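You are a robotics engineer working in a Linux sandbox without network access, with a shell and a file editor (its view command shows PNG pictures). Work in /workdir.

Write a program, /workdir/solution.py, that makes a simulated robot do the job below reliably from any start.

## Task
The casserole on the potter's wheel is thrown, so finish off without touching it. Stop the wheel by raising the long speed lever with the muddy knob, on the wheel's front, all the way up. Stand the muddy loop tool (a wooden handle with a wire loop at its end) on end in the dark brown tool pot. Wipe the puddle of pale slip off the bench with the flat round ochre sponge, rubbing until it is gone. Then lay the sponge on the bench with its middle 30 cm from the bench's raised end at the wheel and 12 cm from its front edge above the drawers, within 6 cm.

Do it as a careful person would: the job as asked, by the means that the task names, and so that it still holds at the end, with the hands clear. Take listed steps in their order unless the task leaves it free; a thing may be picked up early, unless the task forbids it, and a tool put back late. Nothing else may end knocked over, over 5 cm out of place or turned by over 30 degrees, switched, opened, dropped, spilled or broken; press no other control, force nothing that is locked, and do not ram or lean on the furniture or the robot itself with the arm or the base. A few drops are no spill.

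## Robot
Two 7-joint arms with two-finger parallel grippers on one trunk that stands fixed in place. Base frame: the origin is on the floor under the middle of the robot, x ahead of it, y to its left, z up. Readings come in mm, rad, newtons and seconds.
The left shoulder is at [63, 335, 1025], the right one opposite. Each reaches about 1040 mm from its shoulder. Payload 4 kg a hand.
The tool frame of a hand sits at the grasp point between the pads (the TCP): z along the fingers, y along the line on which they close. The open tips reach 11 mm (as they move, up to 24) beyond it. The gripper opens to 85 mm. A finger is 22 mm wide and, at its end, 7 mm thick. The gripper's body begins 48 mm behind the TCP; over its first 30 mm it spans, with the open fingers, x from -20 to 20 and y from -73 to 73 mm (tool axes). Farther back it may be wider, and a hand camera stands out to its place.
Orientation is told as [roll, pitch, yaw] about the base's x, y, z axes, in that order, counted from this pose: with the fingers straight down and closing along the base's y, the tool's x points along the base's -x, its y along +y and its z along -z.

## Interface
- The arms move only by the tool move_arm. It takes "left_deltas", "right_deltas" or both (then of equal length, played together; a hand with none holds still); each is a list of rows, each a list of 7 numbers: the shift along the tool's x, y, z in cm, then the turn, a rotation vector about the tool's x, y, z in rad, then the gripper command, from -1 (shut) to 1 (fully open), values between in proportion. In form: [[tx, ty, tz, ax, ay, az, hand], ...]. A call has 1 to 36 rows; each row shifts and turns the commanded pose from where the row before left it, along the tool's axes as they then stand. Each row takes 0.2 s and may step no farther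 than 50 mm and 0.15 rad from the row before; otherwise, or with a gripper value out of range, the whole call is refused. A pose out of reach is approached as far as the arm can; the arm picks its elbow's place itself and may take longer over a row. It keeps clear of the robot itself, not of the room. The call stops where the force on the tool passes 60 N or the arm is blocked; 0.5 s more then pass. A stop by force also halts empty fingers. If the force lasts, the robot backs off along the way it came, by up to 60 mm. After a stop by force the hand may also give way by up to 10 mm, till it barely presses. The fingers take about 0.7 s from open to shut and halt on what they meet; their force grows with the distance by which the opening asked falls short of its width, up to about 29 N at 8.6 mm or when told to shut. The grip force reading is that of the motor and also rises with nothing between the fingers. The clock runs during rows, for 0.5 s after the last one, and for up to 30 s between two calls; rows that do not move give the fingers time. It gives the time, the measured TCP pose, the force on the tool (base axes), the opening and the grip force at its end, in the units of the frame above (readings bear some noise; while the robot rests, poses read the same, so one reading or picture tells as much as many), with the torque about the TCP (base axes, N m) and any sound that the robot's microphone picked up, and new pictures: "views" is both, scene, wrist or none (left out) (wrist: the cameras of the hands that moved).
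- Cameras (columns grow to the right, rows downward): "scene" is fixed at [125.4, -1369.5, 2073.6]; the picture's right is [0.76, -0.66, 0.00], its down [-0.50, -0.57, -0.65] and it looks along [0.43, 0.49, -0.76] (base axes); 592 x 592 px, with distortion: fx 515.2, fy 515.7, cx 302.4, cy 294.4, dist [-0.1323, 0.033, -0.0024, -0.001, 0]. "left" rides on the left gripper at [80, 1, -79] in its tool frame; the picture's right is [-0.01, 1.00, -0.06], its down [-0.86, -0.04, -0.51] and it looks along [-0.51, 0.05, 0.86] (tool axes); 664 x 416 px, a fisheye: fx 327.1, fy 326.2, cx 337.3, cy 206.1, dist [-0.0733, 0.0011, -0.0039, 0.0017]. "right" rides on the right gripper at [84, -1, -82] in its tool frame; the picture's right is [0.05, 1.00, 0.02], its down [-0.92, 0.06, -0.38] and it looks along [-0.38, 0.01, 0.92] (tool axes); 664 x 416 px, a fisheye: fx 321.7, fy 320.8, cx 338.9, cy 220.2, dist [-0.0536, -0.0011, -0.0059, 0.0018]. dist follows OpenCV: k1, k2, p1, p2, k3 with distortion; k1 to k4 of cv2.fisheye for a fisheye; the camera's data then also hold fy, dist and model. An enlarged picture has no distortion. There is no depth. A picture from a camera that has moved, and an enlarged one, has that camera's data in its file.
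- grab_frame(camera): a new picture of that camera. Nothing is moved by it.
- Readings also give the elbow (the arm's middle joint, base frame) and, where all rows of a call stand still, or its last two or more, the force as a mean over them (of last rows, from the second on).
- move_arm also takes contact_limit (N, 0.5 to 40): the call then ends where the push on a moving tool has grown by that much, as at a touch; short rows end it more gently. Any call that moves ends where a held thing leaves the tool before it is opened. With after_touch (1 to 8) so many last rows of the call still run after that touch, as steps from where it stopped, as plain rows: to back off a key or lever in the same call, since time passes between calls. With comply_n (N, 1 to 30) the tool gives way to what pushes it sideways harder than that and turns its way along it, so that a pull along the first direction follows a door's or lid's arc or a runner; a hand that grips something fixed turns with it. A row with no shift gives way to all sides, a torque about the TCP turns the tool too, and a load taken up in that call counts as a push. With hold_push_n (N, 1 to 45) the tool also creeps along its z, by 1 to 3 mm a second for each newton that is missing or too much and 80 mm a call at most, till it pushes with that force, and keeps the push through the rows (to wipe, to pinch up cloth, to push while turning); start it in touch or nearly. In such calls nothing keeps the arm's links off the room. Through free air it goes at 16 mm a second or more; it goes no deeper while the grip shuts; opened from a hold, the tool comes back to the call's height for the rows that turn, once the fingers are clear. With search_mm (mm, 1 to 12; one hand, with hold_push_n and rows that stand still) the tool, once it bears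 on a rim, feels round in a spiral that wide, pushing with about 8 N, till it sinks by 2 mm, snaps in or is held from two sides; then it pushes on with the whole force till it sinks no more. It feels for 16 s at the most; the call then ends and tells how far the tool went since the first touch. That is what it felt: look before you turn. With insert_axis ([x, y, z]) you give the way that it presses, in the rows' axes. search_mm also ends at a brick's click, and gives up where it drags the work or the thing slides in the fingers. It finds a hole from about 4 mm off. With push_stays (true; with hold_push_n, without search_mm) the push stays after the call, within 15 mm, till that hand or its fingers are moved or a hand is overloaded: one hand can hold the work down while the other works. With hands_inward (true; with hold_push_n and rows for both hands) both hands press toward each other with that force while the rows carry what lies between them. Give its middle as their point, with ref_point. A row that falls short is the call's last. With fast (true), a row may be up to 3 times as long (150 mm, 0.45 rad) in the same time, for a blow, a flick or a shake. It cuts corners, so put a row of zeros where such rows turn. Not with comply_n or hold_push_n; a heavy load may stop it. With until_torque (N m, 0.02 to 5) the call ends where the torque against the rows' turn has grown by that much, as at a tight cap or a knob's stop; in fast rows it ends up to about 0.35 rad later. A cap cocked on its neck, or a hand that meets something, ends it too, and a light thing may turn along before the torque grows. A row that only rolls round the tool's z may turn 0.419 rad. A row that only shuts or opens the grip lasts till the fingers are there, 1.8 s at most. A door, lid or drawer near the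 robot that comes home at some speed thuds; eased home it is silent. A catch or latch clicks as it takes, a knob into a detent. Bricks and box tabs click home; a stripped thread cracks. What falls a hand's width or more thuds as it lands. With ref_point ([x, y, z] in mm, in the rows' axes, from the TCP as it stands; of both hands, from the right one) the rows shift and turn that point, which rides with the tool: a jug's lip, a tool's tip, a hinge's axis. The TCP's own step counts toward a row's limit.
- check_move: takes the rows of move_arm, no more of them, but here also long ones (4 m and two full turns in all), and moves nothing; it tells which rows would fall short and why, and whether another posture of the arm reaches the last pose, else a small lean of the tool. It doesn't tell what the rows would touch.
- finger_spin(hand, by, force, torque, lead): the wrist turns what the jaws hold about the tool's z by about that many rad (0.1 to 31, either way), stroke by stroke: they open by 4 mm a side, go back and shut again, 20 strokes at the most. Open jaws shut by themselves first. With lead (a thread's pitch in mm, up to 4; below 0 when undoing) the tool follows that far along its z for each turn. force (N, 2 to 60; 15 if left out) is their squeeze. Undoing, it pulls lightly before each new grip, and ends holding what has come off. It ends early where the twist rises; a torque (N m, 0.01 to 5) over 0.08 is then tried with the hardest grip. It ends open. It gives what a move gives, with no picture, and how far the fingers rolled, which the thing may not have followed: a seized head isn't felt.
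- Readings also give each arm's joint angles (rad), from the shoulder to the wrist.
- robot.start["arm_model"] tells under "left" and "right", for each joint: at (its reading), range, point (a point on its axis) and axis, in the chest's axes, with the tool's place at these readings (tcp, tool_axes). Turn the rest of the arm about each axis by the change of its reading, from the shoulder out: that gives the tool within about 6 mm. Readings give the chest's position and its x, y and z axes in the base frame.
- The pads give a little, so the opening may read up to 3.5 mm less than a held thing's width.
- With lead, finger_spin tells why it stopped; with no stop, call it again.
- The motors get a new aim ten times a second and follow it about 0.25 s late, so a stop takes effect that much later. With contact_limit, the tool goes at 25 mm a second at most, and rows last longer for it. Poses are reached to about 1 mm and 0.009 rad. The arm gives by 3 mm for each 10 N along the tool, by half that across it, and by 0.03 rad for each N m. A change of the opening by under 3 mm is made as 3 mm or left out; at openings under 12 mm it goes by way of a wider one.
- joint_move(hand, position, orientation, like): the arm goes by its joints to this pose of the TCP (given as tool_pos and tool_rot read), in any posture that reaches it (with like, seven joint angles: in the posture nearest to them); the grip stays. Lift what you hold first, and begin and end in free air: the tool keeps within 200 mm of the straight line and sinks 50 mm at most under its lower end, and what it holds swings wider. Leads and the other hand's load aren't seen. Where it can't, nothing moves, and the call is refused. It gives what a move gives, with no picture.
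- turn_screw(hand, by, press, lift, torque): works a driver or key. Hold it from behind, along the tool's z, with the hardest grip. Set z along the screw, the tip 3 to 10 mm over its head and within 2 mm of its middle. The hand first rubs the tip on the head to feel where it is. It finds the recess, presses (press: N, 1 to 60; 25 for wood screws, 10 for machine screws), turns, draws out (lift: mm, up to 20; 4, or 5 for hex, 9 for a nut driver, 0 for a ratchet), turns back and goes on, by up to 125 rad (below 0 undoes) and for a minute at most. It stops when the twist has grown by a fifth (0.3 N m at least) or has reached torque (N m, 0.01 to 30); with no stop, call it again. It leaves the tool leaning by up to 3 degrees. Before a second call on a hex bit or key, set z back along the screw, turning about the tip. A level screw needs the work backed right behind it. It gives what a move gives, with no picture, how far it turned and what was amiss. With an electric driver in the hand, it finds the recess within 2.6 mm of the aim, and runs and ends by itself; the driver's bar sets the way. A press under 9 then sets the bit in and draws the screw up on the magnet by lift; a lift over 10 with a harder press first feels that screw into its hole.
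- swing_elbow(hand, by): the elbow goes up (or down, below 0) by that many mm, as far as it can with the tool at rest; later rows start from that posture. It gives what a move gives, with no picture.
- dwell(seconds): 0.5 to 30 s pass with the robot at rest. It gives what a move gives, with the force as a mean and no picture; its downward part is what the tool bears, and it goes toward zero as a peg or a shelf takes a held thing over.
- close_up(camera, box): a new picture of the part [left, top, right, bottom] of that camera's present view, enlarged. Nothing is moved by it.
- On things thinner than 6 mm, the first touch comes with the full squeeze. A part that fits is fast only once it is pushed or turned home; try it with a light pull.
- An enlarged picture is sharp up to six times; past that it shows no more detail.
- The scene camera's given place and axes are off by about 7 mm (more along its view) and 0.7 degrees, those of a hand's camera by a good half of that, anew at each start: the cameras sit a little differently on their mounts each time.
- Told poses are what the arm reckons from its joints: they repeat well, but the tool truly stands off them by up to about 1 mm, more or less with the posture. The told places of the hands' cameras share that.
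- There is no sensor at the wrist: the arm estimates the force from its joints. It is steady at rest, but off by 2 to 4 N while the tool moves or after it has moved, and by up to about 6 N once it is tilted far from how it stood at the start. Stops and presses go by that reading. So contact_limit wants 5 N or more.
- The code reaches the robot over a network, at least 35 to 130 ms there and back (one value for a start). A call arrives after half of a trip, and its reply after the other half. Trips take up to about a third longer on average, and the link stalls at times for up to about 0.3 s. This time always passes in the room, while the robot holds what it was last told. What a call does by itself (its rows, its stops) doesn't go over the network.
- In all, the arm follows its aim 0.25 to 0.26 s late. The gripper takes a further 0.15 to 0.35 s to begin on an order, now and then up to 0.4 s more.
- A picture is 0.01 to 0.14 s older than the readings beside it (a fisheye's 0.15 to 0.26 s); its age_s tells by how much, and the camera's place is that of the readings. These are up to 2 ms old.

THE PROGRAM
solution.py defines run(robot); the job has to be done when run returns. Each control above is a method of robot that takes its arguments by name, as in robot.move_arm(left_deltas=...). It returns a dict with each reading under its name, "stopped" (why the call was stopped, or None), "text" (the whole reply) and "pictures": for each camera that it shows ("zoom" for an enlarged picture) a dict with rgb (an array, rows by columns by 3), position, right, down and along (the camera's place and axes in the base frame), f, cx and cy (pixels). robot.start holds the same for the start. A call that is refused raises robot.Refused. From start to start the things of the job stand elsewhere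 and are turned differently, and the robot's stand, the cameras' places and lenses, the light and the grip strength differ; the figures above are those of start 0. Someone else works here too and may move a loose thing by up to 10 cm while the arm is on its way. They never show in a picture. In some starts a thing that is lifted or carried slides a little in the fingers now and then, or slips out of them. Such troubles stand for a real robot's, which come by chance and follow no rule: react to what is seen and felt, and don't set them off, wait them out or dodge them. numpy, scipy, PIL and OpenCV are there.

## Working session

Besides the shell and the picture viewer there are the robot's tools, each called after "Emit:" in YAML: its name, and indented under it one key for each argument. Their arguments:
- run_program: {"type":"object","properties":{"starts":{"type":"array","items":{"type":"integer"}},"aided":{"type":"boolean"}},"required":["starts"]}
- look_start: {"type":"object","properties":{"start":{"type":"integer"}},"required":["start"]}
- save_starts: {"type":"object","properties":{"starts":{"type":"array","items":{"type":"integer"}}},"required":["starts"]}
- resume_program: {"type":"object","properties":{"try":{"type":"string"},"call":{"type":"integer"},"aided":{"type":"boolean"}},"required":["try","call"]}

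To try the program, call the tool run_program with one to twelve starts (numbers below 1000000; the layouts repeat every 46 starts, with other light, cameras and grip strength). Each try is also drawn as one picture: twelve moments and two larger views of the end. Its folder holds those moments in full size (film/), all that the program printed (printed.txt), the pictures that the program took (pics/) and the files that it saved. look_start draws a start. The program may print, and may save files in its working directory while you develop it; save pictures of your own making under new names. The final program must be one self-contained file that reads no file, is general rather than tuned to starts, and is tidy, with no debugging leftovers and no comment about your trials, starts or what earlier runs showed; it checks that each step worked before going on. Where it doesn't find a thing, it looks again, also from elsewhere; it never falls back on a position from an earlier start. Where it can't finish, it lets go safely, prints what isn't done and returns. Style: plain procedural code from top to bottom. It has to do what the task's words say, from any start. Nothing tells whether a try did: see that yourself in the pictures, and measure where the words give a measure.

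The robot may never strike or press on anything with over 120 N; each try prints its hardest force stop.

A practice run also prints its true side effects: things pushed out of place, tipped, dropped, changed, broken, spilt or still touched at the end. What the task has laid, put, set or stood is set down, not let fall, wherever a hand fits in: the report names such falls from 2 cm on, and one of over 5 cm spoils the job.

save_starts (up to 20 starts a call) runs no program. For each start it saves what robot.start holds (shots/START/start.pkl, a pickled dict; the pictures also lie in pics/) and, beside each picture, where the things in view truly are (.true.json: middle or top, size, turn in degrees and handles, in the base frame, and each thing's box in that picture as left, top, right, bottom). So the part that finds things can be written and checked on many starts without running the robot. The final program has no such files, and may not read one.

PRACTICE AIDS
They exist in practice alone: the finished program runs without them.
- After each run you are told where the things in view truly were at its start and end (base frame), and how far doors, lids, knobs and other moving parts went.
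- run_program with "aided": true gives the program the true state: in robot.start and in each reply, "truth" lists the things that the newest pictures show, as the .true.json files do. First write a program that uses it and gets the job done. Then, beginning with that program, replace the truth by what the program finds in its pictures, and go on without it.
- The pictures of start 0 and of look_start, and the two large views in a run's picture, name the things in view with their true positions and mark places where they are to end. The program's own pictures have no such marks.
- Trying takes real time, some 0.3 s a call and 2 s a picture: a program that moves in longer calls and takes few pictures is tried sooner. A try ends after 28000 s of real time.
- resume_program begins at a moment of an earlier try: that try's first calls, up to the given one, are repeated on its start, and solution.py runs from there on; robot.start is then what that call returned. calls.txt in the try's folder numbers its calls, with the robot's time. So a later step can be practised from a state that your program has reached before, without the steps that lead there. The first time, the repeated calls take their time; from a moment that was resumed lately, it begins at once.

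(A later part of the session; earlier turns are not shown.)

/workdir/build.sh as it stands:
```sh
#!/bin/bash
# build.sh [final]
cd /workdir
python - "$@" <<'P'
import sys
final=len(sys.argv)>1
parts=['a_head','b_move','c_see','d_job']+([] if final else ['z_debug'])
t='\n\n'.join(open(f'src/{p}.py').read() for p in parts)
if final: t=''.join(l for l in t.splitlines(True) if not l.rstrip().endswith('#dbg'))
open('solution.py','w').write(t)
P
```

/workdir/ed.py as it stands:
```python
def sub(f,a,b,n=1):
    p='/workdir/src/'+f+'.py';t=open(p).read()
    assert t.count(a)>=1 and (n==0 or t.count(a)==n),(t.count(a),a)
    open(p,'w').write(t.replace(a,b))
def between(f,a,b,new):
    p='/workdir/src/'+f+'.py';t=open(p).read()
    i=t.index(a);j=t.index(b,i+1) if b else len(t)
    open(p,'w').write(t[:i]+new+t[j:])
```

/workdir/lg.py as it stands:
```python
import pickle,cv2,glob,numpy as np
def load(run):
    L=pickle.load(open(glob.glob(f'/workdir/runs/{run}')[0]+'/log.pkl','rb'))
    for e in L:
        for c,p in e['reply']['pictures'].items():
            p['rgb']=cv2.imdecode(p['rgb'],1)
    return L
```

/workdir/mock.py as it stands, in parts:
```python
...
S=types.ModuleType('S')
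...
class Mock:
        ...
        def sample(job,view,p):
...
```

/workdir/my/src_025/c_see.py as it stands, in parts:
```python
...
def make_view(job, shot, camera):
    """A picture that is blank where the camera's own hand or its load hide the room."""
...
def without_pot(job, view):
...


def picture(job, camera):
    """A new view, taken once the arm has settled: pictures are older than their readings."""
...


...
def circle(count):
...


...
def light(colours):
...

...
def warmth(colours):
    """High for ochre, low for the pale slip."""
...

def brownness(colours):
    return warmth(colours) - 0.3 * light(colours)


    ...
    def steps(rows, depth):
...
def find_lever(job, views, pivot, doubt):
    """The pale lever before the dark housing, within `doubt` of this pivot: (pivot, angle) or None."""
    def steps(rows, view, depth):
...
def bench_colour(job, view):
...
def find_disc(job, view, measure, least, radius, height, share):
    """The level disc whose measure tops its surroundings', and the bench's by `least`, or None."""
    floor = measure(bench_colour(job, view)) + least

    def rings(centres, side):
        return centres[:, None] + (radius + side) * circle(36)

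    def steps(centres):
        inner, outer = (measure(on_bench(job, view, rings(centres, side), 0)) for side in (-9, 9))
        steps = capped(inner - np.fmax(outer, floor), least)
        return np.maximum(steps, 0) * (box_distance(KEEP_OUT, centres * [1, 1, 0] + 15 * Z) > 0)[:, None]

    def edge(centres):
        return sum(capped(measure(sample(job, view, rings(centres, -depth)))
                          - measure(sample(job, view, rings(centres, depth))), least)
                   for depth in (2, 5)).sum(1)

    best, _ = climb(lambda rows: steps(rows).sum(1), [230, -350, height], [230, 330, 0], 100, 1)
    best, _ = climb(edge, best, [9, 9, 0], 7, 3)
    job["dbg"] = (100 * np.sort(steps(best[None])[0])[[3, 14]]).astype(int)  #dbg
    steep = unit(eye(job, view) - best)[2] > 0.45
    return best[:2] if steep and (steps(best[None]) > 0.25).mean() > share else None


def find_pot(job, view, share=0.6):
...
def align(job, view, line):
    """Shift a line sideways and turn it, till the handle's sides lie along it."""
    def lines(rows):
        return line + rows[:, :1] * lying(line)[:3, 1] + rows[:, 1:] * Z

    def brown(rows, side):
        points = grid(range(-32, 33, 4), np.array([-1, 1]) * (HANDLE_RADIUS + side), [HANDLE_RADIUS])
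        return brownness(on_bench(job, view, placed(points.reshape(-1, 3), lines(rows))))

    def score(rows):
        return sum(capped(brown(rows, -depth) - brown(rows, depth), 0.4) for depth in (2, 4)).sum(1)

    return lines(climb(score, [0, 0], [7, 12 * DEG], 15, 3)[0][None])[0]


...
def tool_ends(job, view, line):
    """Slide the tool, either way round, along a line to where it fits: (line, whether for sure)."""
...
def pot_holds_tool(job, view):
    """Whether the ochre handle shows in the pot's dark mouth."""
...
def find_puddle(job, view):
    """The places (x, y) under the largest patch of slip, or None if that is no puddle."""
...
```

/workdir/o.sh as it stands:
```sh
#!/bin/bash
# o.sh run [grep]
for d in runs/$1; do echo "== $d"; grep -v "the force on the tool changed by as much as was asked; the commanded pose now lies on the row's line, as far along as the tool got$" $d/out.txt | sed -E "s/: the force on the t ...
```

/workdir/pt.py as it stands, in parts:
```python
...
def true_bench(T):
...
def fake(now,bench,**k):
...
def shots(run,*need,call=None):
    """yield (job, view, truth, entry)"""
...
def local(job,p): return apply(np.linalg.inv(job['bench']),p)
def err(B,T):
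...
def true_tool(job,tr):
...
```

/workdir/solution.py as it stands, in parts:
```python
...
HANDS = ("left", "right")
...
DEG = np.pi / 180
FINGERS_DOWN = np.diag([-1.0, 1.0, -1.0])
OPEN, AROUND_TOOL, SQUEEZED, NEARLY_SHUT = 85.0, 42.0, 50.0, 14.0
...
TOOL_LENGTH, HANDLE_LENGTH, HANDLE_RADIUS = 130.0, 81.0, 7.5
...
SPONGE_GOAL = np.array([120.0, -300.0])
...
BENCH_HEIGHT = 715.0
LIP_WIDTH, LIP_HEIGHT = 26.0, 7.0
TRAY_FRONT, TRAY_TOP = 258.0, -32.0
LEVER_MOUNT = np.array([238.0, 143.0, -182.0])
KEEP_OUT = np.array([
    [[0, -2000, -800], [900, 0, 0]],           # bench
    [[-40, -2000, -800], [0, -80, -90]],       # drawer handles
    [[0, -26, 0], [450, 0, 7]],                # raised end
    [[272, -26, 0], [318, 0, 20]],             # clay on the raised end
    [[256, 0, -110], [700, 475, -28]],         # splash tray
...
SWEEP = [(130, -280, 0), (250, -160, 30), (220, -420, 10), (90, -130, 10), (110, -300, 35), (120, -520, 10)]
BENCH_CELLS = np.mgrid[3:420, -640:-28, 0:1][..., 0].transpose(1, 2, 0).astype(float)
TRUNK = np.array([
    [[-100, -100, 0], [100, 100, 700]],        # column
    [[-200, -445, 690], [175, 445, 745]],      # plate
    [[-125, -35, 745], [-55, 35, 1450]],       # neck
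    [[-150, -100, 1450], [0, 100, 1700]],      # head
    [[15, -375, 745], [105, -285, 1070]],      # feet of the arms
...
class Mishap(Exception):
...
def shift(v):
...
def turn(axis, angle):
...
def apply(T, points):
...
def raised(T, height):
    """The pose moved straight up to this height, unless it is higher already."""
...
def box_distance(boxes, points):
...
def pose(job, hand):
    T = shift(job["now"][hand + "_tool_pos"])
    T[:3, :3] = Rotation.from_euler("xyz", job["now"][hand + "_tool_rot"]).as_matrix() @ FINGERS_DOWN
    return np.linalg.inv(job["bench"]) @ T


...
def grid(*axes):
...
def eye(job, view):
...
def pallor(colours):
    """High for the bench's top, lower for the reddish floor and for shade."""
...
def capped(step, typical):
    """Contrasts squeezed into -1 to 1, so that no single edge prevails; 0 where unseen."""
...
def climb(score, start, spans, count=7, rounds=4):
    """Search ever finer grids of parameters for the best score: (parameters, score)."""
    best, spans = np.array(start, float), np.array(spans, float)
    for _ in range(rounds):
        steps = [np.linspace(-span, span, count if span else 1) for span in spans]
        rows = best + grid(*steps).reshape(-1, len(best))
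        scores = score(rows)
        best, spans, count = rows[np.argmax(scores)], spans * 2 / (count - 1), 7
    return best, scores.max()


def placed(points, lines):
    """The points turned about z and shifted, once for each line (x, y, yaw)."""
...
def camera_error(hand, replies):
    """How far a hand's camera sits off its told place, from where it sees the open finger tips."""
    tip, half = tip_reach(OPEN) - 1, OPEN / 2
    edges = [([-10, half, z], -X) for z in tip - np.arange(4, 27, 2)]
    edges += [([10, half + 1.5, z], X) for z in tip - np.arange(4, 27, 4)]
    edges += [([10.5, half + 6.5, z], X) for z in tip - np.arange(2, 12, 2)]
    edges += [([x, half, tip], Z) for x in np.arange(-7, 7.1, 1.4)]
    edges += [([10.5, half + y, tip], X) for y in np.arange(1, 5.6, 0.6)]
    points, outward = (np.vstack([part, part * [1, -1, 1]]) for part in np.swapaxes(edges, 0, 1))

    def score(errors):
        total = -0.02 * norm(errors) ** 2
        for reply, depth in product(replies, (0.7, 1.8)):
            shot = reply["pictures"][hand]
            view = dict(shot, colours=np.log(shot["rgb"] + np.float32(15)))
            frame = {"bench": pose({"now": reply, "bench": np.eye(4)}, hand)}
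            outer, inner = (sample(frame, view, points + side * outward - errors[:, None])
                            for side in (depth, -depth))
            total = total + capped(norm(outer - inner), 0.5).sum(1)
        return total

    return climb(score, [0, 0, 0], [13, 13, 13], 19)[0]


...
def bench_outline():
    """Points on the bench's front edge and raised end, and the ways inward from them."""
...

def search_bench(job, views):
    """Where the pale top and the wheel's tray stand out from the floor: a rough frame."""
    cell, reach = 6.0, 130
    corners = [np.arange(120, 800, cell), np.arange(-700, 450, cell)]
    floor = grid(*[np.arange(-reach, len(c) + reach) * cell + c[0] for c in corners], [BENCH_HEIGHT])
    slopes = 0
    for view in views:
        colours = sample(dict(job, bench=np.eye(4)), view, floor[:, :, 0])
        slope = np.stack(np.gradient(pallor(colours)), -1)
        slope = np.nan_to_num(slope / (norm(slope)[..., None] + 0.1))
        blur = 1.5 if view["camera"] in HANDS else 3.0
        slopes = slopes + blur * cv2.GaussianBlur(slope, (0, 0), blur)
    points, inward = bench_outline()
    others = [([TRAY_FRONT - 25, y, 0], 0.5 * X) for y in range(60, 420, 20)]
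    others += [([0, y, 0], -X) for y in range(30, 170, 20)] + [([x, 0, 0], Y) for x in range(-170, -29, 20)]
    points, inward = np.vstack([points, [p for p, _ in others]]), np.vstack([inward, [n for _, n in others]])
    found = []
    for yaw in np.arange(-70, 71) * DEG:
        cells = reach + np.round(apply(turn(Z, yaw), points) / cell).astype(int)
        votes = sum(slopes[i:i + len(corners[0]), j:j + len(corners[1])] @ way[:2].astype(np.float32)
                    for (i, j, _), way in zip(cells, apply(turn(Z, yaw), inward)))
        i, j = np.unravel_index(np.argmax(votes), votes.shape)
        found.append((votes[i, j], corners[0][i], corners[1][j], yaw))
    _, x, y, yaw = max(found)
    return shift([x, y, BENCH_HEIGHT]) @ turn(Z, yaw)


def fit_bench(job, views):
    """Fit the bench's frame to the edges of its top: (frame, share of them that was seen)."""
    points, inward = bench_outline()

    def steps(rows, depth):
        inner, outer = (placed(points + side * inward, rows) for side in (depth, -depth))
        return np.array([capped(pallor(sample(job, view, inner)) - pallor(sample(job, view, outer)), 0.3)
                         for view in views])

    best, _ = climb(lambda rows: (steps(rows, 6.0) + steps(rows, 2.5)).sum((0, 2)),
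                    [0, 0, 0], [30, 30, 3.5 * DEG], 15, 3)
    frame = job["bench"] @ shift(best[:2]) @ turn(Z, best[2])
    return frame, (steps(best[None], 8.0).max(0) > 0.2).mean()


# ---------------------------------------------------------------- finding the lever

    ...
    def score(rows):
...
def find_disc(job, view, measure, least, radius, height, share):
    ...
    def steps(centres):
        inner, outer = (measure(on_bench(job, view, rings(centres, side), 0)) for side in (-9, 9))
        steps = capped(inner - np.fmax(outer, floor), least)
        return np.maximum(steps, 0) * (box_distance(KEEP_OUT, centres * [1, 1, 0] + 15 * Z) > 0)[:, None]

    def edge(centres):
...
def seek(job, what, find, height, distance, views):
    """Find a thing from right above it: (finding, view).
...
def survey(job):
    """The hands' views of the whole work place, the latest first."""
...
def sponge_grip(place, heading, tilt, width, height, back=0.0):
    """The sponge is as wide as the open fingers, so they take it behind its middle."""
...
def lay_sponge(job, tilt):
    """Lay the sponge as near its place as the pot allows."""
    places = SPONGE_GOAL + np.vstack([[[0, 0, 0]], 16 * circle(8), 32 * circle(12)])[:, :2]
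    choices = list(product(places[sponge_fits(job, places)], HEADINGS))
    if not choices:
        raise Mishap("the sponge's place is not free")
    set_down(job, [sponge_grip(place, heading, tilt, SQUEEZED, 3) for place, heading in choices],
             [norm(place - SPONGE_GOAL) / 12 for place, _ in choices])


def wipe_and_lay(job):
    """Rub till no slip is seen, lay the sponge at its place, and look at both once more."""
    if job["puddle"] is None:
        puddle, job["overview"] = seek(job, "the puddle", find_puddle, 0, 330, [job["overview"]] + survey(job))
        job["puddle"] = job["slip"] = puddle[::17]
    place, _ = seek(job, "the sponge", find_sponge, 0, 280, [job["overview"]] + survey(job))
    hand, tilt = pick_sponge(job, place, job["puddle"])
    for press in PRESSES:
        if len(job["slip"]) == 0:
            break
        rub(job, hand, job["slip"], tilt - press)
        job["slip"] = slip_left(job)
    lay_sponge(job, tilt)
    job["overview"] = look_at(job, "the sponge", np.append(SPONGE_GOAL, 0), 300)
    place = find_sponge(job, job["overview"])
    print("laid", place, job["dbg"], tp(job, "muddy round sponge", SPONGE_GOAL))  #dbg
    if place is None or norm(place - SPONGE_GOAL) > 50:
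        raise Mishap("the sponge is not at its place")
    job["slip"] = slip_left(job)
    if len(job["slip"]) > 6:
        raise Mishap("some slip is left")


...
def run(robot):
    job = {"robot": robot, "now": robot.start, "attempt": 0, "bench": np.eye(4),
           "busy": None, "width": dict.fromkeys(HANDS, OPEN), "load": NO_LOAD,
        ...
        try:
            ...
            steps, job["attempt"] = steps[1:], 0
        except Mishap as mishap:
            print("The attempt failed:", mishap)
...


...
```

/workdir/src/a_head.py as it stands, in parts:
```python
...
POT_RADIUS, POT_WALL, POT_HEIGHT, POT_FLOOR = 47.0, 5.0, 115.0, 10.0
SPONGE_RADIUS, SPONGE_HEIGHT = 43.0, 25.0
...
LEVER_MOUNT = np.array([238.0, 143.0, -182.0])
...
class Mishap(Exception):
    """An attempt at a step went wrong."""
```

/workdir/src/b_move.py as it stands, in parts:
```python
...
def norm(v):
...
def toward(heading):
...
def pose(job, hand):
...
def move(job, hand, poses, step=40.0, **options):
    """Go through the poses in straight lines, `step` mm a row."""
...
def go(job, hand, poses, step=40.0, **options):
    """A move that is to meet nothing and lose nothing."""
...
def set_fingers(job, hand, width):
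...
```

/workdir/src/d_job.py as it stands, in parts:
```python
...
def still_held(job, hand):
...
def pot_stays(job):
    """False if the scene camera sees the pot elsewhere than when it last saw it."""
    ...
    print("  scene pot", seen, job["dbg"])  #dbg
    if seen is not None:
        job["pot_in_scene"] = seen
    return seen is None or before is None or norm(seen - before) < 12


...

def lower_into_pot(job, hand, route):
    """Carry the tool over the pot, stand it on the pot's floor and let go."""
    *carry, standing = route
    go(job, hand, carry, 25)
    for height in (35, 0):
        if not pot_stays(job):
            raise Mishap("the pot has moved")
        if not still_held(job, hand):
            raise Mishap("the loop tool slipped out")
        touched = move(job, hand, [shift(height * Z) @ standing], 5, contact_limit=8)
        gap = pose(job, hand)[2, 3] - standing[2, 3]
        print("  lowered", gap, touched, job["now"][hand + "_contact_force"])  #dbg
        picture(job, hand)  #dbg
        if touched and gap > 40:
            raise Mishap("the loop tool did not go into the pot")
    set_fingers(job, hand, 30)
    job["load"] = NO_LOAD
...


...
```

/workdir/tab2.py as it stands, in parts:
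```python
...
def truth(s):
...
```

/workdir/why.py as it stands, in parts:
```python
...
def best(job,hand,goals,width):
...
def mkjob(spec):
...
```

View /workdir/my/a.png

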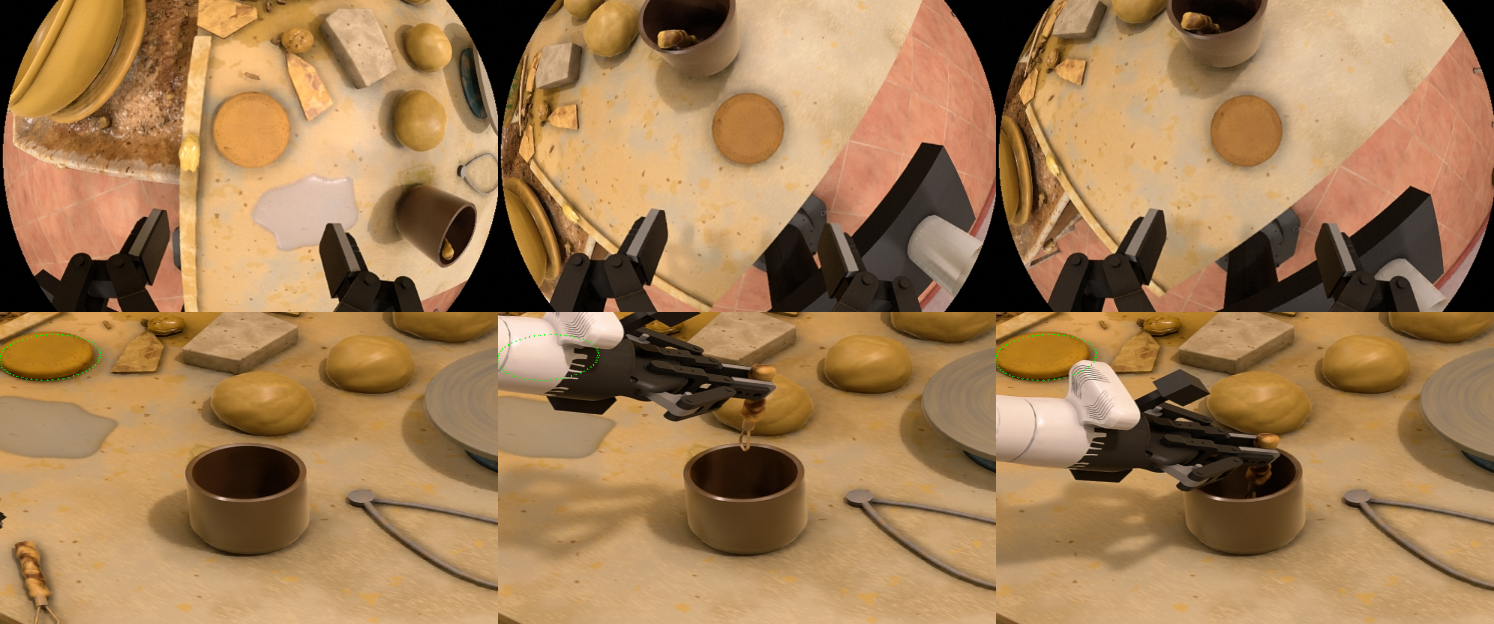

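```bash
cd /workdir && ls shots | wc -l; cat > t19.py <<'E'
from pt import *
from tab2 import truth
import os
np.set_printoptions(precision=2,suppress=True,linewidth=200)
R=[];P=[]
for n in sorted(map(int,os.listdir('shots'))):
    s=pickle.load(open(f'shots/{n}/start.pkl','rb')); T=truth(n)
    try: B=true_bench(T); T['muddy round sponge']; T['brown tool pot']
    except KeyError: continue
    job=fake(s,B)
    for c in ('left','right','scene'):
        v=make_view(job,s['pictures'][c],c); b=bench_colour(job,v)
        p=local(job,T['muddy round sponge']['centre']); col=sample(job,v,p+12*Z+25*circle(20))
        if np.isfinite(col).all() and np.isfinite(b).all() and np.ptp(light(col))<.4 and (col[:,0]>col[:,2]*1.5).all():
            col=np.median(col,0); R.append([n,c=='scene',warmth(col)-warmth(b),light(col)-light(b),np.log((col[0]+15)/(col[2]+15))-np.log((b[0]+15)/(b[2]+15)),warmth(b)])
        p=local(job,T['brown tool pot']['centre']); col=sample(job,v,p+57*Z+33*circle(36))
        if np.isfinite(col).all() and np.isfinite(b).all() and (light(col)<light(b)).all() and (col[:,0]>col[:,2]).mean()>.8:
            col=col[np.argsort(light(col))[22]]; P.append([n,c=='scene',warmth(col)-warmth(b),light(col)-light(b)])
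R=np.array(R);P=np.array(P);print(len(R),len(P))
q=[0,1,3,10,50,90,97,100]
for nm,v in (('w',R[:,2]),('l',R[:,3]),('w+.3l',R[:,2]+.3*R[:,3]),('r/b',R[:,4]),('w-l',R[:,2]-R[:,3]),('.3w-l',.3*R[:,2]-R[:,3]),('bench w',R[:,5]),('pot w',P[:,2]),('pot l',P[:,3]),('pot w-l',P[:,2]-P[:,3]),('pot .3w-l',.3*P[:,2]-P[:,3])): print(nm,np.percentile(v,q))
print(R[np.argsort(R[:,2])[:8]])
E
python t19.py
```

```text
159
315 317
w [0.23 0.38 0.41 0.47 0.61 0.8  0.91 1.13]
l [-0.41 -0.34 -0.31 -0.28 -0.22 -0.16 -0.13 -0.07]
w+.3l [0.2  0.32 0.36 0.41 0.54 0.73 0.83 1.06]
r/b [0.26 0.45 0.49 0.53 0.68 0.89 0.99 1.2 ]
w-l [0.33 0.53 0.58 0.66 0.83 1.06 1.17 1.35]
.3w-l [0.16 0.22 0.28 0.32 0.41 0.5  0.55 0.68]
bench w [0.16 0.25 0.28 0.32 0.42 0.51 0.55 0.62]
pot w [-0.21 -0.11 -0.04  0.05  0.31  0.51  0.59  0.77]
pot l [-1.9  -1.83 -1.76 -1.63 -1.3  -0.71 -0.45 -0.04]
pot w-l [0.05 0.1  0.5  0.83 1.62 2.04 2.17 2.46]
pot .3w-l [0.05 0.16 0.49 0.74 1.39 1.75 1.86 2.05]
[[ 31.     1.     0.23  -0.1    0.26   0.42]
 [111.     0.     0.35  -0.11   0.4    0.4 ]
 [153.     1.     0.36  -0.08   0.43   0.62]
 [161.     1.     0.38  -0.23   0.45   0.37]
 [ 94.     0.     0.39  -0.17   0.46   0.24]
 [161.     0.     0.39  -0.19   0.47   0.42]
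 [ 98.     0.     0.39  -0.23   0.46   0.49]
 [230.     1.     0.4   -0.15   0.46   0.33]]
```

```bash
cd /workdir && python - <<'E'
from ed import *
between('c_see','def find_pot(','# ---------------------------------------------------------------- finding the loop','''def find_pot(job, view, share=0.6):
    return find_disc(job, view, lambda colours: 0.3 * warmth(colours) - light(colours), 0.52,
                     POT_RADIUS - POT_WALL, POT_HEIGHT, share)


def find_sponge(job, view):
    return find_disc(job, without_pot(job, view),
                     lambda colours: warmth(colours) + 0.2 * light(colours), 0.14,
                     SPONGE_RADIUS, 15.0, 0.6)


''')
E
cat > t20.py <<'E'
from pt import *
import sys
def oldpot(job,view,share=.6): return find_disc(job, view, lambda c: warmth(c) - light(c), 0.7, POT_RADIUS - POT_WALL, POT_HEIGHT, share)
def oldsp(job,view): return find_disc(job, view, lambda c: warmth(c) + 0.3 * light(c), 0.2, SPONGE_RADIUS, 15.0, 0.6)
def one(d):
    out=[]
    for job,view,tr,e in shots(d[5:],call='grab_frame'):
        st=e['stack']; kind=next((k for k in ('locate_bench','feel_bench','look_into_pot','pick_sponge','slip_left','wipe_and_lay') if k in st),None)
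        if kind is None or kind=='slip_left': continue
        for name,fs,kinds in (('brown tool pot',(oldpot,find_pot),('locate_bench','feel_bench','look_into_pot')),('muddy round sponge',(oldsp,find_sponge),('locate_bench','pick_sponge','wipe_and_lay','look_into_pot'))):
            if kind not in kinds: continue
            p=local(job,tr[name]['centre'])[:2]; r=[]
            job['pot']=local(job,tr['brown tool pot']['centre'])[:2]
            for f in fs:
                g=f(job,view); r+=[np.nan if g is None else norm(g-p),job['dbg'][1]]
            out.append((name[-6:],kind,view['camera'] if kind=='locate_bench' else '',d[5:],e['n'],*r))
    return out
if __name__=='__main__':
    from multiprocessing import Pool
    R=sum(Pool().map(one,sorted(sum((glob.glob('runs/'+a) for a in sys.argv[1:]),[]))),[])
    pickle.dump(R,open('my/t20.pkl','wb'))
    for k in sorted({r[:3] for r in R}):
        a=np.array([r[5:] for r in R if r[:3]==k]); print(k,len(a))
        for i in (0,2): print('   none',np.isnan(a[:,i]).sum(),'wrong',(a[:,i]>25).sum(),'err',np.nanpercentile(np.where(a[:,i]<25,a[:,i],np.nan),[50,90,100]),'score',np.percentile(a[a[:,i]<25,i+1],[0,5,50]),'false score',np.sort(a[~(a[:,i]<25),i+1])[-4:])
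E
export OMP_NUM_THREADS=1 OPENBLAS_NUM_THREADS=1; time python t20.py '017*' '018*' '025*' '026*' 2>&1 | grep -v Warn
```

```text
('ol pot', 'feel_bench', '') 49
   none 3 wrong 0 err [3.  5.1 8.1] score [50.  51.2 61. ] false score [ 0. 14. 19.]
   none 3 wrong 0 err [3.1 5.2 7.7] score [59.  61.2 66. ] false score [ 0.  0. 23.]
('ol pot', 'locate_bench', 'left') 49
   none 44 wrong 4 err [16.6 16.6 16.6] score [55. 55. 55.] false score [60. 60. 61. 61.]
   none 44 wrong 3 err [17.8 18.7 19. ] score [59.  59.1 60.5] false score [61. 64. 64. 65.]
('ol pot', 'locate_bench', 'right') 49
   none 9 wrong 3 err [ 6.4 10.3 16.7] score [52. 53. 57.] false score [21. 25. 25. 27.]
   none 12 wrong 0 err [ 6.3 10.2 16.7] score [57.  58.8 63. ] false score [ 8.  9. 11. 17.]
('ol pot', 'look_into_pot', '') 119
   none 0 wrong 0 err [1.8 3.4 7.2] score [54. 55. 59.] false score []
   none 0 wrong 0 err [1.8 3.7 7.2] score [60.  61.9 65. ] false score []
('sponge', 'locate_bench', 'left') 49
   none 20 wrong 0 err [ 9.5 15.5 18.3] score [37. 40. 59.] false score [ 0.  0. 52. 64.]
   none 20 wrong 0 err [ 9.7 15.5 18.2] score [60. 61. 73.] false score [ 0.  0. 69. 74.]
('sponge', 'locate_bench', 'right') 49
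   none 9 wrong 0 err [ 8.5 13.  16.1] score [41.  45.9 66. ] false score [0. 0. 0. 0.]
   none 9 wrong 0 err [ 8.4 12.9 16.3] score [61.  64.9 76.5] false score [0. 0. 4. 4.]
('sponge', 'look_into_pot', '') 119
   none 15 wrong 0 err [ 4.6  7.9 11.1] score [43. 47. 65.] false score [0. 0. 0. 8.]
   none 14 wrong 1 err [ 4.5  8.  11.2] score [62.  64.3 76. ] false score [ 0.  7. 22. 26.]
('sponge', 'pick_sponge', '') 44
   none 4 wrong 0 err [0.8 1.1 2.2] score [26.  31.9 64. ] false score [ 0.  0.  0. 19.]
   none 2 wrong 0 err [0.9 1.2 2.2] score [53.  60.1 75. ] false score [0. 0.]
('sponge', 'wipe_and_lay', '') 132
   none 3 wrong 0 err [1.3 2.9 4.2] score [25.  39.8 64. ] false score [ 0.  0. 21.]
   none 2 wrong 0 err [1.4 3.1 4.2] score [54.  62.5 76. ] false score [0. 0.]
real	1m49.853s
user	3m13.130s
sys	0m18.204s
```

```bash
cd /workdir && python - <<'E'
from ed import *
sub('c_see','(steps(best[None]) > 0.25).mean() > share','(steps(best[None]) > 0.32).mean() > share')
sub('c_see','''    return find_disc(job, view, lambda colours: 0.3 * warmth(colours) - light(colours), 0.52,
                     POT_RADIUS - POT_WALL, POT_HEIGHT, share)
''','''    return find_disc(job, view, gloom, 0.5, POT_RADIUS - POT_WALL, POT_HEIGHT, share)
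''')
sub('c_see','''    return find_disc(job, without_pot(job, view),
                     lambda colours: warmth(colours) + 0.2 * light(colours), 0.14,
                     SPONGE_RADIUS, 15.0, 0.6)
''','''    return find_disc(job, without_pot(job, view), glow, 0.14, SPONGE_RADIUS, 15.0, 0.6)
''')
sub('c_see','''def brownness(colours):
    return warmth(colours) - 0.3 * light(colours)
''','''def glow(colours):
    """High for the sponge, lower for what is warm but dark."""
    return warmth(colours) + 0.2 * light(colours)


def brownness(colours):
    """High for the muddy handle."""
    return warmth(colours) - 0.3 * light(colours)


def gloom(colours):
    """High for the dark brown pot."""
    return 0.3 * warmth(colours) - light(colours)
''')
sub('c_see','''def find_sponge(''','''def pot_beneath(job, view):
    """Whether the pot's dark mouth shows beside the fingers, as far as they let it."""
    mouth = [*job["pot"], POT_HEIGHT] + (POT_RADIUS - POT_WALL - 3) * circle(120)
    darker = gloom(sample(job, view, mouth)) - gloom(bench_colour(job, view))
    print("  beneath", (darker > 0.7).sum(), (darker < 0.7).sum())  #dbg
    return (darker < 0.7).sum() < 8 + 2.5 * (darker > 0.7).sum()


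def find_sponge(''')
sub('d_job','''    if seen is not None:
        job["pot_in_scene"] = seen
    return seen is None or before is None or norm(seen - before) < 12
''','''    if seen is None or norm(seen - job["pot"]) > 150:
        return True
    job["pot_in_scene"] = seen
    return before is None or norm(seen - before) < 12
''')
between('d_job','def lower_into_pot(','    set_fingers(job, hand, 30)','''def lower_into_pot(job, hand, route):
    """Carry the tool over the pot, stand it on the pot's floor and let go."""
    *carry, standing = route
    go(job, hand, carry, 25)
    if not pot_stays(job):
        raise Mishap("the pot has moved")
    touched = move(job, hand, [standing], 5, contact_limit=8)
    gap = pose(job, hand)[2, 3] - standing[2, 3]
    print("  lowered", gap, touched, job["now"][hand + "_contact_force"])  #dbg
    if not still_held(job, hand):
        raise Mishap("the loop tool slipped out")
    if gap > 40 or not pot_beneath(job, picture(job, hand)):
        raise Mishap("the loop tool did not go into the pot")
''')
sub('d_job','''    touched = move(job, hand, [standing], 5, contact_limit=8)
''','''    move(job, hand, [standing], 5, contact_limit=8)
''')
sub('d_job','''print("  lowered", gap, touched,''','''print("  lowered", gap, job["now"]["stopped"],''')
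E
cat > t18.py <<'E'
from pt import *
for d in sorted(glob.glob('runs/026*')):
    for job,view,tr,e in list(shots(d[5:],'lower_into_pot',call='grab_frame'))[-2:]:
        pot_beneath(job,view)
E
python t18.py | tr '\n' ' '; grep -h lowered runs/02[56]*/out.txt runs/01[78]*/out.txt | grep -v None | cut -c1-120; ./o.sh '026*107' 'pot|attempt|tool|stays' 130 | grep -v approach | tail -26;  python mock.py -v 31 | tail -22 | cut -c1-130
```

```text
  beneath 2 0   beneath 17 0   beneath 7 0   beneath 53 6   beneath 13 16   beneath 36 27   beneath 9 0   beneath 58 4   beneath 44 7   beneath 65 0   beneath 11 7   beneath 56 3   beneath 7 0   beneath 55 6   beneath 10 5   beneath 63 0   beneath 37 6   beneath 61 0   beneath 6 23   beneath 27 39   beneath 6 0   beneath 53 5   beneath 10 0   beneath 55 3  scene pot [191.8 -438.3] [52 57]
 seek the loop tool [130 -280 0] left [42.9 -328.2 0. ] 214 36
 seek the loop tool [42.9 -328.2 0. ] left [35.4 -324.4 0. ] 112 38
tool [35.4 -324.4 4. ] ERR [1.2 13.6 -1.5] 0.2
 scene pot [191.8 -438.3] [52 57]
tool grip right 22 lean 24 cant 0 skew 0
 stays not [-71 -19 -15 35 73 71] ERR [1.2 13.6 -1.5] 0.2
The attempt failed: the loop tool has moved
 seek the pot [215.7 -428.7 115. ] right [214.1 -428.3 115. ] [52 58]
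 ochre in pot 0
pot [214.1 -428.3] False ERR [0.4 1.9]
 scene pot [191.8 -438.3] [53 57]
 seek the loop tool [130 -280 0] left [43.1 -328.3 0. ] 212 34
 seek the loop tool [43.1 -328.3 0. ] left [41.9 -330.6 0. ] 221 43
tool [41.9 -330.6 4. ] ERR [0.3 5.4 -1.5] 1.7
 scene pot [191.8 -438.3] [50 57]
tool grip right 22 lean 24 cant 0 skew 0
 stays [-55 80 80 65 63 62] ERR [0.3 5.4 -1.5] 1.7
 stays [-62 79 79 64 35 10] ERR [0.3 5.4 -1.5] 1.7
 stays [-67 26 18 0 0 0] ERR [0.3 5.4 -1.5] 1.7
in pot [0. 180. 30.] 201 0.5 HELD [1.6 3.9 -0.5] tilt 81
 scene pot [191.9 -438.3] [52 60]
 scene pot None [20 40]
 seek the pot [214.1 -428.3 115. ] right [214.1 -428. 115. ] [14 57]
 ochre in pot 77
pot [214.1 -428. ] True ERR [0.4 2.2]
The attempt failed: no arm reaches the puddle
  held? 50.0 4.0
   approach a place on the bench left  1.2
   approach the sponge right  1.3
  seek the sponge [328. -82.   0.] right [328. -82.   0.] 
   approach the sponge right  1.4
sponge grip right [20. 24.] 0.0 [328. -82.]  
  held? 50.0 4.0
   approach the puddle right  0.5
rub 0.0 0.0 6 
  rubbed [0.0, 0.0, 0.0] 
  held? 50.0 4.0
   approach the wiped place right  2.8
  slip left 0 unseen 0 []
   approach a place on the bench right  0.1
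   approach the sponge right  0.6
laid [ 115. -296.]  
   approach the wiped place right  0.1
  slip left 0 unseen 0 []
Done.

31 DONE 1x no arm reaches the puddle; puddle 11.5
```

```bash
cd /workdir && sed -i 's/darker > 0.7/darker > 0.6/g; s/darker < 0.7/darker < 0.6/g' src/c_see.py && python mock.py -v 31 | tail -42 | head -22 | cut -c1-150; python - <<'E'
from why import *
m,job=mkjob('31'); print(m.B[:3,3],np.arctan2(m.B[1,0],m.B[0,0])/S.DEG,m.pot)
E
```

```text
  seek the puddle [ 228. -168.    0.] right [ 228. -168.    0.] 
   approach the sponge right  0.6
  seek the sponge [328. -82.   0.] right [328. -82.   0.] 
   approach the sponge left  1.4
sponge grip left [-90.  18.] 0.0035859906585038515 [328. -82.]  
  held? 50.0 4.0
   approach the puddle left  1.9
rub -80.0 0.0025618214641071353 12 
  rubbed [0.0, 0.0, 0.0] 
  held? 50.0 4.0
   approach the wiped place left  2.8
  slip left 32 unseen 0 [[251.0, -240.0], [255.0, -236.0]]
   approach the puddle left  11.5
rub -70.0 0.31126559334809056 6 
  rubbed [0.0, 0.0, 0.0] 
  held? 50.0 4.0
   approach the wiped place left  2.8
  slip left 32 unseen 0 [[251.0, -240.0], [255.0, -236.0]]
   raised to 110
   raised to 190
The attempt failed: no arm reaches the puddle
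  held? 50.0 4.0
[447. -44. 725.] 41.121112085395865 [ 188. -411.]
```

```bash
cd /workdir && grep -h "^The attempt" runs/01[3-9]*/out.txt runs/02[56]*/out.txt | cut -c1-110 | sed -E 's/[0-9]+/N/g' | sort | uniq -c | sort -rn | head -20; ./build.sh final; awk 'length>100 {print FNR": "$0}' solution.py; python -m pyflakes solution.py 2>&1 | head; wc solution.py
```

```text
     17 The attempt failed: the arm fell short
     16 The attempt failed: the loop tool has moved
     12 The attempt failed: no arm reaches the lever
      8 The attempt failed: no arm reaches the loop tool
      7 The attempt failed: stopped in row N (right hand): the held thing left the tool; the commanded pose is now the
      4 The attempt failed: the pot has moved
      4 The attempt failed: the lever was not found
      2 The attempt failed: the loop tool was not found
      2 The attempt failed: the loop tool had to be laid down for a better grip
      2 The attempt failed: no arm reaches the bench
      2 The attempt failed stopped in row N (right hand): the held thing left the tool; the commanded pose is now the
      1 The attempt failed: the touches on the bench do not agree
      1 The attempt failed: the sponge is not at its place
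      1 The attempt failed: the loop tool is not in the pot
      1 The attempt failed: the lever is not at its upper stop
      1 The attempt failed: the bench was not found
      1 The attempt failed: the arm fell short of the loop tool
      1 The attempt failed: the arm fell short of the lever
      1 The attempt failed: stopped in row N (right hand): the force on the tool passed its limit at N N (the reading
      1 The attempt failed: stopped in row N (right hand): the arm was blocked (upper arm on the other arm); the comm
57: SWEEP = [(130, -280, 0), (250, -160, 30), (220, -420, 10), (90, -130, 10), (110, -300, 35), (120, -520, 10)]
323:     T[:3, :3] = Rotation.from_euler("xyz", job["now"][hand + "_tool_rot"]).as_matrix() @ FINGERS_DOWN
639:     floor = grid(*[np.arange(-reach, len(c) + reach) * cell + c[0] for c in corners], [BENCH_HEIGHT])
649:     others += [([0, y, 0], -X) for y in range(30, 170, 20)] + [([x, 0, 0], Y) for x in range(-170, -29, 20)]
650:     points, inward = np.vstack([points, [p for p, _ in others]]), np.vstack([inward, [n for _, n in others]])
654:         votes = sum(slopes[i:i + len(corners[0]), j:j + len(corners[1])] @ way[:2].astype(np.float32)
668:         return np.array([capped(pallor(sample(job, view, inner)) - pallor(sample(job, view, outer)), 0.3)
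694:     """The pale lever before the dark housing, within `doubt` of this pivot: (pivot, angle) or None."""
731:         return np.maximum(steps, 0) * (box_distance(KEEP_OUT, centres * [1, 1, 0] + 15 * Z) > 0)[:, None]
786:         points = grid(range(-32, 33, 4), np.array([-1, 1]) * (HANDLE_RADIUS + side), [HANDLE_RADIUS])
857:     mouth = [*job["pot"], POT_HEIGHT] + np.sqrt(np.linspace(9, 37 ** 2, 20))[:, None, None] * circle(60)
876:     colours, bench = cv2.GaussianBlur(sample(job, view, BENCH_CELLS), (5, 5), 1), bench_colour(job, view)
888:             plump = patch.sum() > max(3000, 0.9 * cv2.contourArea(cv2.convexHull(np.argwhere(patch))))
923:     for heading, tilt, aim in product(np.arange(-120, 121, 15) * DEG, np.arange(6, 60, 10) * DEG, aims):
1347:     routes = [[raised(sponge_grip(place, *choice, OPEN, 32, 14), 130), sponge_grip(place, *choice, OPEN, 4, 12),
1358:     go(job, hand, [sponge_grip(place, *way, OPEN, *at) for at in ((32, 14), (low, 12), (low, -6))], 7)
1393:         unseen &= np.isnan(colours[..., 0]) | ndimage.binary_opening(colours[..., 2] > 250, iterations=3)
1412:         puddle, job["overview"] = seek(job, "the puddle", find_puddle, 0, 330, [job["overview"]] + survey(job))
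python3.13: No module named pyflakes
 1454  8793 65958 solution.py
```

```bash
cd /workdir && python - <<'E'
from ed import *
sub('a_head','''SWEEP = [(130, -280, 0), (250, -160, 30), (220, -420, 10), (90, -130, 10), (110, -300, 35), (120, -520, 10)]
BENCH_CELLS = np.mgrid[3:420, -640:-28, 0:1][..., 0].transpose(1, 2, 0).astype(float)
TRUNK''','''BENCH_CELLS = np.mgrid[3:420, -640:-28, 0:1][..., 0].transpose(1, 2, 0).astype(float)
SWEEP = [(130, -280, 0), (250, -160, 30), (220, -420, 10),     # x, y and slant (degrees) of
         (90, -130, 10), (110, -300, 35), (120, -520, 10)]     # looks that cover the bench

# The robot's own body, in the base frame.
TRUNK''')
sub('b_move','''    T = shift(job["now"][hand + "_tool_pos"])
    T[:3, :3] = Rotation.from_euler("xyz", job["now"][hand + "_tool_rot"]).as_matrix() @ FINGERS_DOWN
''','''    T, angles = shift(job["now"][hand + "_tool_pos"]), job["now"][hand + "_tool_rot"]
    T[:3, :3] = Rotation.from_euler("xyz", angles).as_matrix() @ FINGERS_DOWN
''')
between('c_see','def search_bench(','# ---------------------------------------------------------------- finding the lever','''def search_bench(job, views):
    """Where the pale top and the wheel's tray stand out from the floor: a rough frame."""
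    cell, reach = 6.0, 130
    xs, ys = np.arange(120, 800, cell), np.arange(-700, 450, cell)
    level = grid(*[c[0] + cell * np.arange(-reach, len(c) + reach) for c in (xs, ys)],
                 [BENCH_HEIGHT])
    slopes = 0
    for view in views:
        colours = sample(dict(job, bench=np.eye(4)), view, level[:, :, 0])
        slope = np.stack(np.gradient(pallor(colours)), -1)
        slope = np.nan_to_num(slope / (norm(slope)[..., None] + 0.1))
        blur = 1.5 if view["camera"] in HANDS else 3.0
        slopes = slopes + blur * cv2.GaussianBlur(slope, (0, 0), blur)
    marks = list(zip(*bench_outline()))
    marks += [([TRAY_FRONT - 25, y, 0], 0.5 * X) for y in range(60, 420, 20)]
    marks += [([0, y, 0], -X) for y in range(30, 170, 20)]      # the edges end at the corner
    marks += [([x, 0, 0], Y) for x in range(-170, -29, 20)]
    points, inward = np.swapaxes(marks, 0, 1)
    found = []
    for yaw in np.arange(-70, 71) * DEG:
        cells = reach + np.round(apply(turn(Z, yaw), points) / cell).astype(int)
        votes = sum(slopes[i:i + len(xs), j:j + len(ys)] @ way[:2].astype(np.float32)
                    for (i, j, _), way in zip(cells, apply(turn(Z, yaw), inward)))
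        i, j = np.unravel_index(np.argmax(votes), votes.shape)
        found.append((votes[i, j], xs[i], ys[j], yaw))
    _, x, y, yaw = max(found)
    return shift([x, y, BENCH_HEIGHT]) @ turn(Z, yaw)


def fit_bench(job, views):
    """Fit the bench's frame to the edges of its top: (frame, share of them that was seen)."""
    points, inward = bench_outline()

    def steps(rows, depth):
        inner, outer = (np.array([pallor(sample(job, view, placed(points + side * inward, rows)))
                                  for view in views]) for side in (depth, -depth))
        return capped(inner - outer, 0.3)

    best, _ = climb(lambda rows: (steps(rows, 6.0) + steps(rows, 2.5)).sum((0, 2)),
                    [0, 0, 0], [30, 30, 3.5 * DEG], 15, 3)
    frame = job["bench"] @ shift(best[:2]) @ turn(Z, best[2])
    return frame, (steps(best[None], 8.0).max(0) > 0.2).mean()


''')
sub('c_see','"""The pale lever before the dark housing, within `doubt` of this pivot: (pivot, angle) or None."""','"""The pale lever before the dark housing, pivoted within `doubt`: (pivot, angle) or None."""')
sub('c_see','''        steps = capped(inner - np.fmax(outer, floor), least)
        return np.maximum(steps, 0) * (box_distance(KEEP_OUT, centres * [1, 1, 0] + 15 * Z) > 0)[:, None]
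''','''        in_the_open = box_distance(KEEP_OUT, centres * [1, 1, 0] + 15 * Z) > 0
        return np.maximum(0, capped(inner - np.fmax(outer, floor), least)) * in_the_open[:, None]
''')
sub('c_see','''        points = grid(range(-32, 33, 4), np.array([-1, 1]) * (HANDLE_RADIUS + side), [HANDLE_RADIUS])
''','''        half = HANDLE_RADIUS + side
        points = grid(range(-32, 33, 4), [-half, half], [HANDLE_RADIUS])
''')
sub('c_see','''    mouth = [*job["pot"], POT_HEIGHT] + np.sqrt(np.linspace(9, 37 ** 2, 20))[:, None, None] * circle(60)
''','''    radii = np.sqrt(np.linspace(3 ** 2, 37 ** 2, 20))
    mouth = [*job["pot"], POT_HEIGHT] + radii[:, None, None] * circle(60)
''')
sub('c_see','''    colours, bench = cv2.GaussianBlur(sample(job, view, BENCH_CELLS), (5, 5), 1), bench_colour(job, view)
''','''    colours = cv2.GaussianBlur(sample(job, view, BENCH_CELLS), (5, 5), 1)
    bench = bench_colour(job, view)
''')
sub('c_see','''            plump = patch.sum() > max(3000, 0.9 * cv2.contourArea(cv2.convexHull(np.argwhere(patch))))
''','''            hull = cv2.convexHull(np.argwhere(patch))
            plump = patch.sum() > max(3000, 0.9 * cv2.contourArea(hull))
''')
sub('c_see','''    """Search ever finer grids of parameters for the best score: (parameters, score)."""''','''    """Search ever finer grids for the parameters with the best score."""''')
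sub('c_see','''        scores = score(rows)
        best, spans, count = rows[np.argmax(scores)], spans * 2 / (count - 1), 7
    return best, scores.max()
''','''        best, spans, count = rows[np.argmax(score(rows))], spans * 2 / (count - 1), 7
    return best
''')
sub('c_see','''    best, _ = climb(lambda rows: (steps(rows, 6.0) + steps(rows, 2.5)).sum((0, 2)),
                    [0''','''    best = climb(lambda rows: (steps(rows, 6.0) + steps(rows, 2.5)).sum((0, 2)),
                 [0''')
sub('c_see','best, _ = climb','best = climb',0)
sub('c_see','[13, 13, 13], 19)[0]','[13, 13, 13], 19)')
sub('d_job','''    for heading, tilt, aim in product(np.arange(-120, 121, 15) * DEG, np.arange(6, 60, 10) * DEG, aims):
''','''    headings, tilts = np.arange(-120, 121, 15) * DEG, np.arange(6, 60, 10) * DEG
    for heading, tilt, aim in product(headings, tilts, aims):
''')
sub('d_job','''    routes = [[raised(sponge_grip(place, *choice, OPEN, 32, 14), 130), sponge_grip(place, *choice, OPEN, 4, 12),
               sponge_grip(place, *choice, OPEN, 4)] for choice in choices]
''','''    routes = [[raised(sponge_grip(place, *choice, OPEN, 32, 14), 130),
               sponge_grip(place, *choice, OPEN, 4, 12),
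               sponge_grip(place, *choice, OPEN, 4)] for choice in choices]
''')
sub('d_job','''    go(job, hand, [sponge_grip(place, *way, OPEN, *at) for at in ((32, 14), (low, 12), (low, -6))], 7)
''','''    go(job, hand, [sponge_grip(place, *way, OPEN, height, back)
                   for height, back in ((32, 14), (low, 12), (low, -6))], 7)
''')
sub('d_job','''        unseen &= np.isnan(colours[..., 0]) | ndimage.binary_opening(colours[..., 2] > 250, iterations=3)
''','''        glare = ndimage.binary_opening(colours[..., 2] > 250, iterations=3)
        unseen &= np.isnan(colours[..., 0]) | glare
''')
sub('d_job','''        puddle, job["overview"] = seek(job, "the puddle", find_puddle, 0, 330, [job["overview"]] + survey(job))
''','''        views = [job["overview"]] + survey(job)
        puddle, job["overview"] = seek(job, "the puddle", find_puddle, 0, 330, views)
''')
sub('d_job','''    places = SPONGE_GOAL + np.vstack([[[0, 0, 0]], 16 * circle(8), 32 * circle(12)])[:, :2]
''','''    rings = [radius * circle(1 + radius // 3) for radius in (0, 16, 32, 46)]
    places = SPONGE_GOAL + np.vstack(rings)[:, :2]
''')
sub('d_job','norm(place - SPONGE_GOAL) > 50','norm(place - SPONGE_GOAL) > 55')
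sub('d_job','except Mishap as mishap:','except (Mishap, robot.Refused) as mishap:')
sub('a_head','TRAY_FRONT, TRAY_TOP = 258.0, -32.0\n','TRAY_FRONT = 258.0\n')
E
./build.sh final; awk 'length>100 {print FNR": "$0}' solution.py; python - <<'E'
import ast,re
t=open('/workdir/solution.py').read(); m=ast.parse(t)
names=[n.name for n in m.body if isinstance(n,ast.FunctionDef)]+[x.id for n in m.body if isinstance(n,ast.Assign) for x in ast.walk(n.targets[0]) if isinstance(x,ast.Name)]
print([n for n in names if len(re.findall(r'\b'+n+r'\b',t))<2])
for f in m.body:
    if isinstance(f,ast.FunctionDef):
        st={x.id for x in ast.walk(f) if isinstance(x,ast.Name) and isinstance(x.ctx,ast.Store)}|{a.arg for a in f.args.args}; ld={x.id for x in ast.walk(f) if isinstance(x,ast.Name) and isinstance(x.ctx,ast.Load)}
        if st-ld-{'_'}: print(f.name,st-ld)
E
./build.sh; python mock.py 0
```

```text
[]
0 DONE
```

```bash
cd /workdir && python - <<'E'
from ed import *
sub('c_see','15, 3)[0][None])[0]','15, 3)[None])[0]')
E
grep -n "climb(" src/*.py; ./build.sh; cat > t21.py <<'E'
from pt import *
run='026_start69'
V=list(shots(run,'locate_bench',call='grab_frame')); job=V[0][0]; views=[v[1] for v in V]
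r=search_bench(job,views); print(err(r,job['bench'])); f,s=fit_bench(dict(job,bench=r),views); print(err(f,job['bench']),s)
print(find_lever(job,views,LEVER_MOUNT,15))
for job,view,tr,e in shots(run,'find_tool',call='close_up'):
    print(tool_ends(job,view,align(job,view,np.array([*true_tool(job,tr)[0]+40*toward(true_tool(job,tr)[1]),true_tool(job,tr)[1]]))))
for job,view,tr,e in shots(run,'look_into_pot',call='grab_frame'):
    job['pot']=find_pot(job,view); print(job['pot'],pot_holds_tool(job,view),find_sponge(job,view),len(find_puddle(job,view)))
E
python t21.py; ls runs | sed 's/.*start//' | sort -n | uniq | tr '\n' ' '
```

```text
src/c_see.py:126:def climb(score, start, spans, count=7, rounds=4):
src/c_see.py:163:    return climb(score, [0, 0, 0], [13, 13, 13], 19)
src/c_see.py:213:    best = climb(lambda rows: (steps(rows, 6.0) + steps(rows, 2.5)).sum((0, 2)),
src/c_see.py:247:    best = climb(score, [*pivot, LEVER_UP / 2], [doubt, doubt, doubt, 0.6 * LEVER_UP], 11, 1)
src/c_see.py:249:        best = climb(score, best, reach * np.array([doubt, doubt, doubt, 8 * DEG]), 7, 2)
src/c_see.py:280:    best = climb(lambda rows: steps(rows).sum(1), [230, -350, height], [230, 330, 0], 100, 1)
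src/c_see.py:281:    best = climb(edge, best, [9, 9, 0], 7, 3)
src/c_see.py:337:    return lines(climb(score, [0, 0], [7, 12 * DEG], 15, 3)[None])[0]
[-9.  15.9 -4.   1. ]
[-1.7 10.3 -4.  -0.2] 0.9824561403508771
(array([ 229.2,  148.8, -172. ]), np.float64(0.2250815388466376))
(array([  82.5, -266.8,   -2.3]), np.True_)
(array([  82.4, -268. ,   -2.3]), np.True_)
  ochre in pot 0
[ 209.1 -405.3] False [328.9 -83.3] 10020
  ochre in pot 94
[ 212.8 -402.7] True [328.9 -83. ] 10002
0 1 2 3 4 5 6 7 8 9 10 11 12 13 14 15 16 17 18 19 20 21 22 23 24 25 26 27 28 29 30 31 32 33 46 48 50 51 55 56 58 59 63 64 69 70 72 73 76 77 92 98 104 107 109 110 112 143 156 158 166 193 202 248 
```

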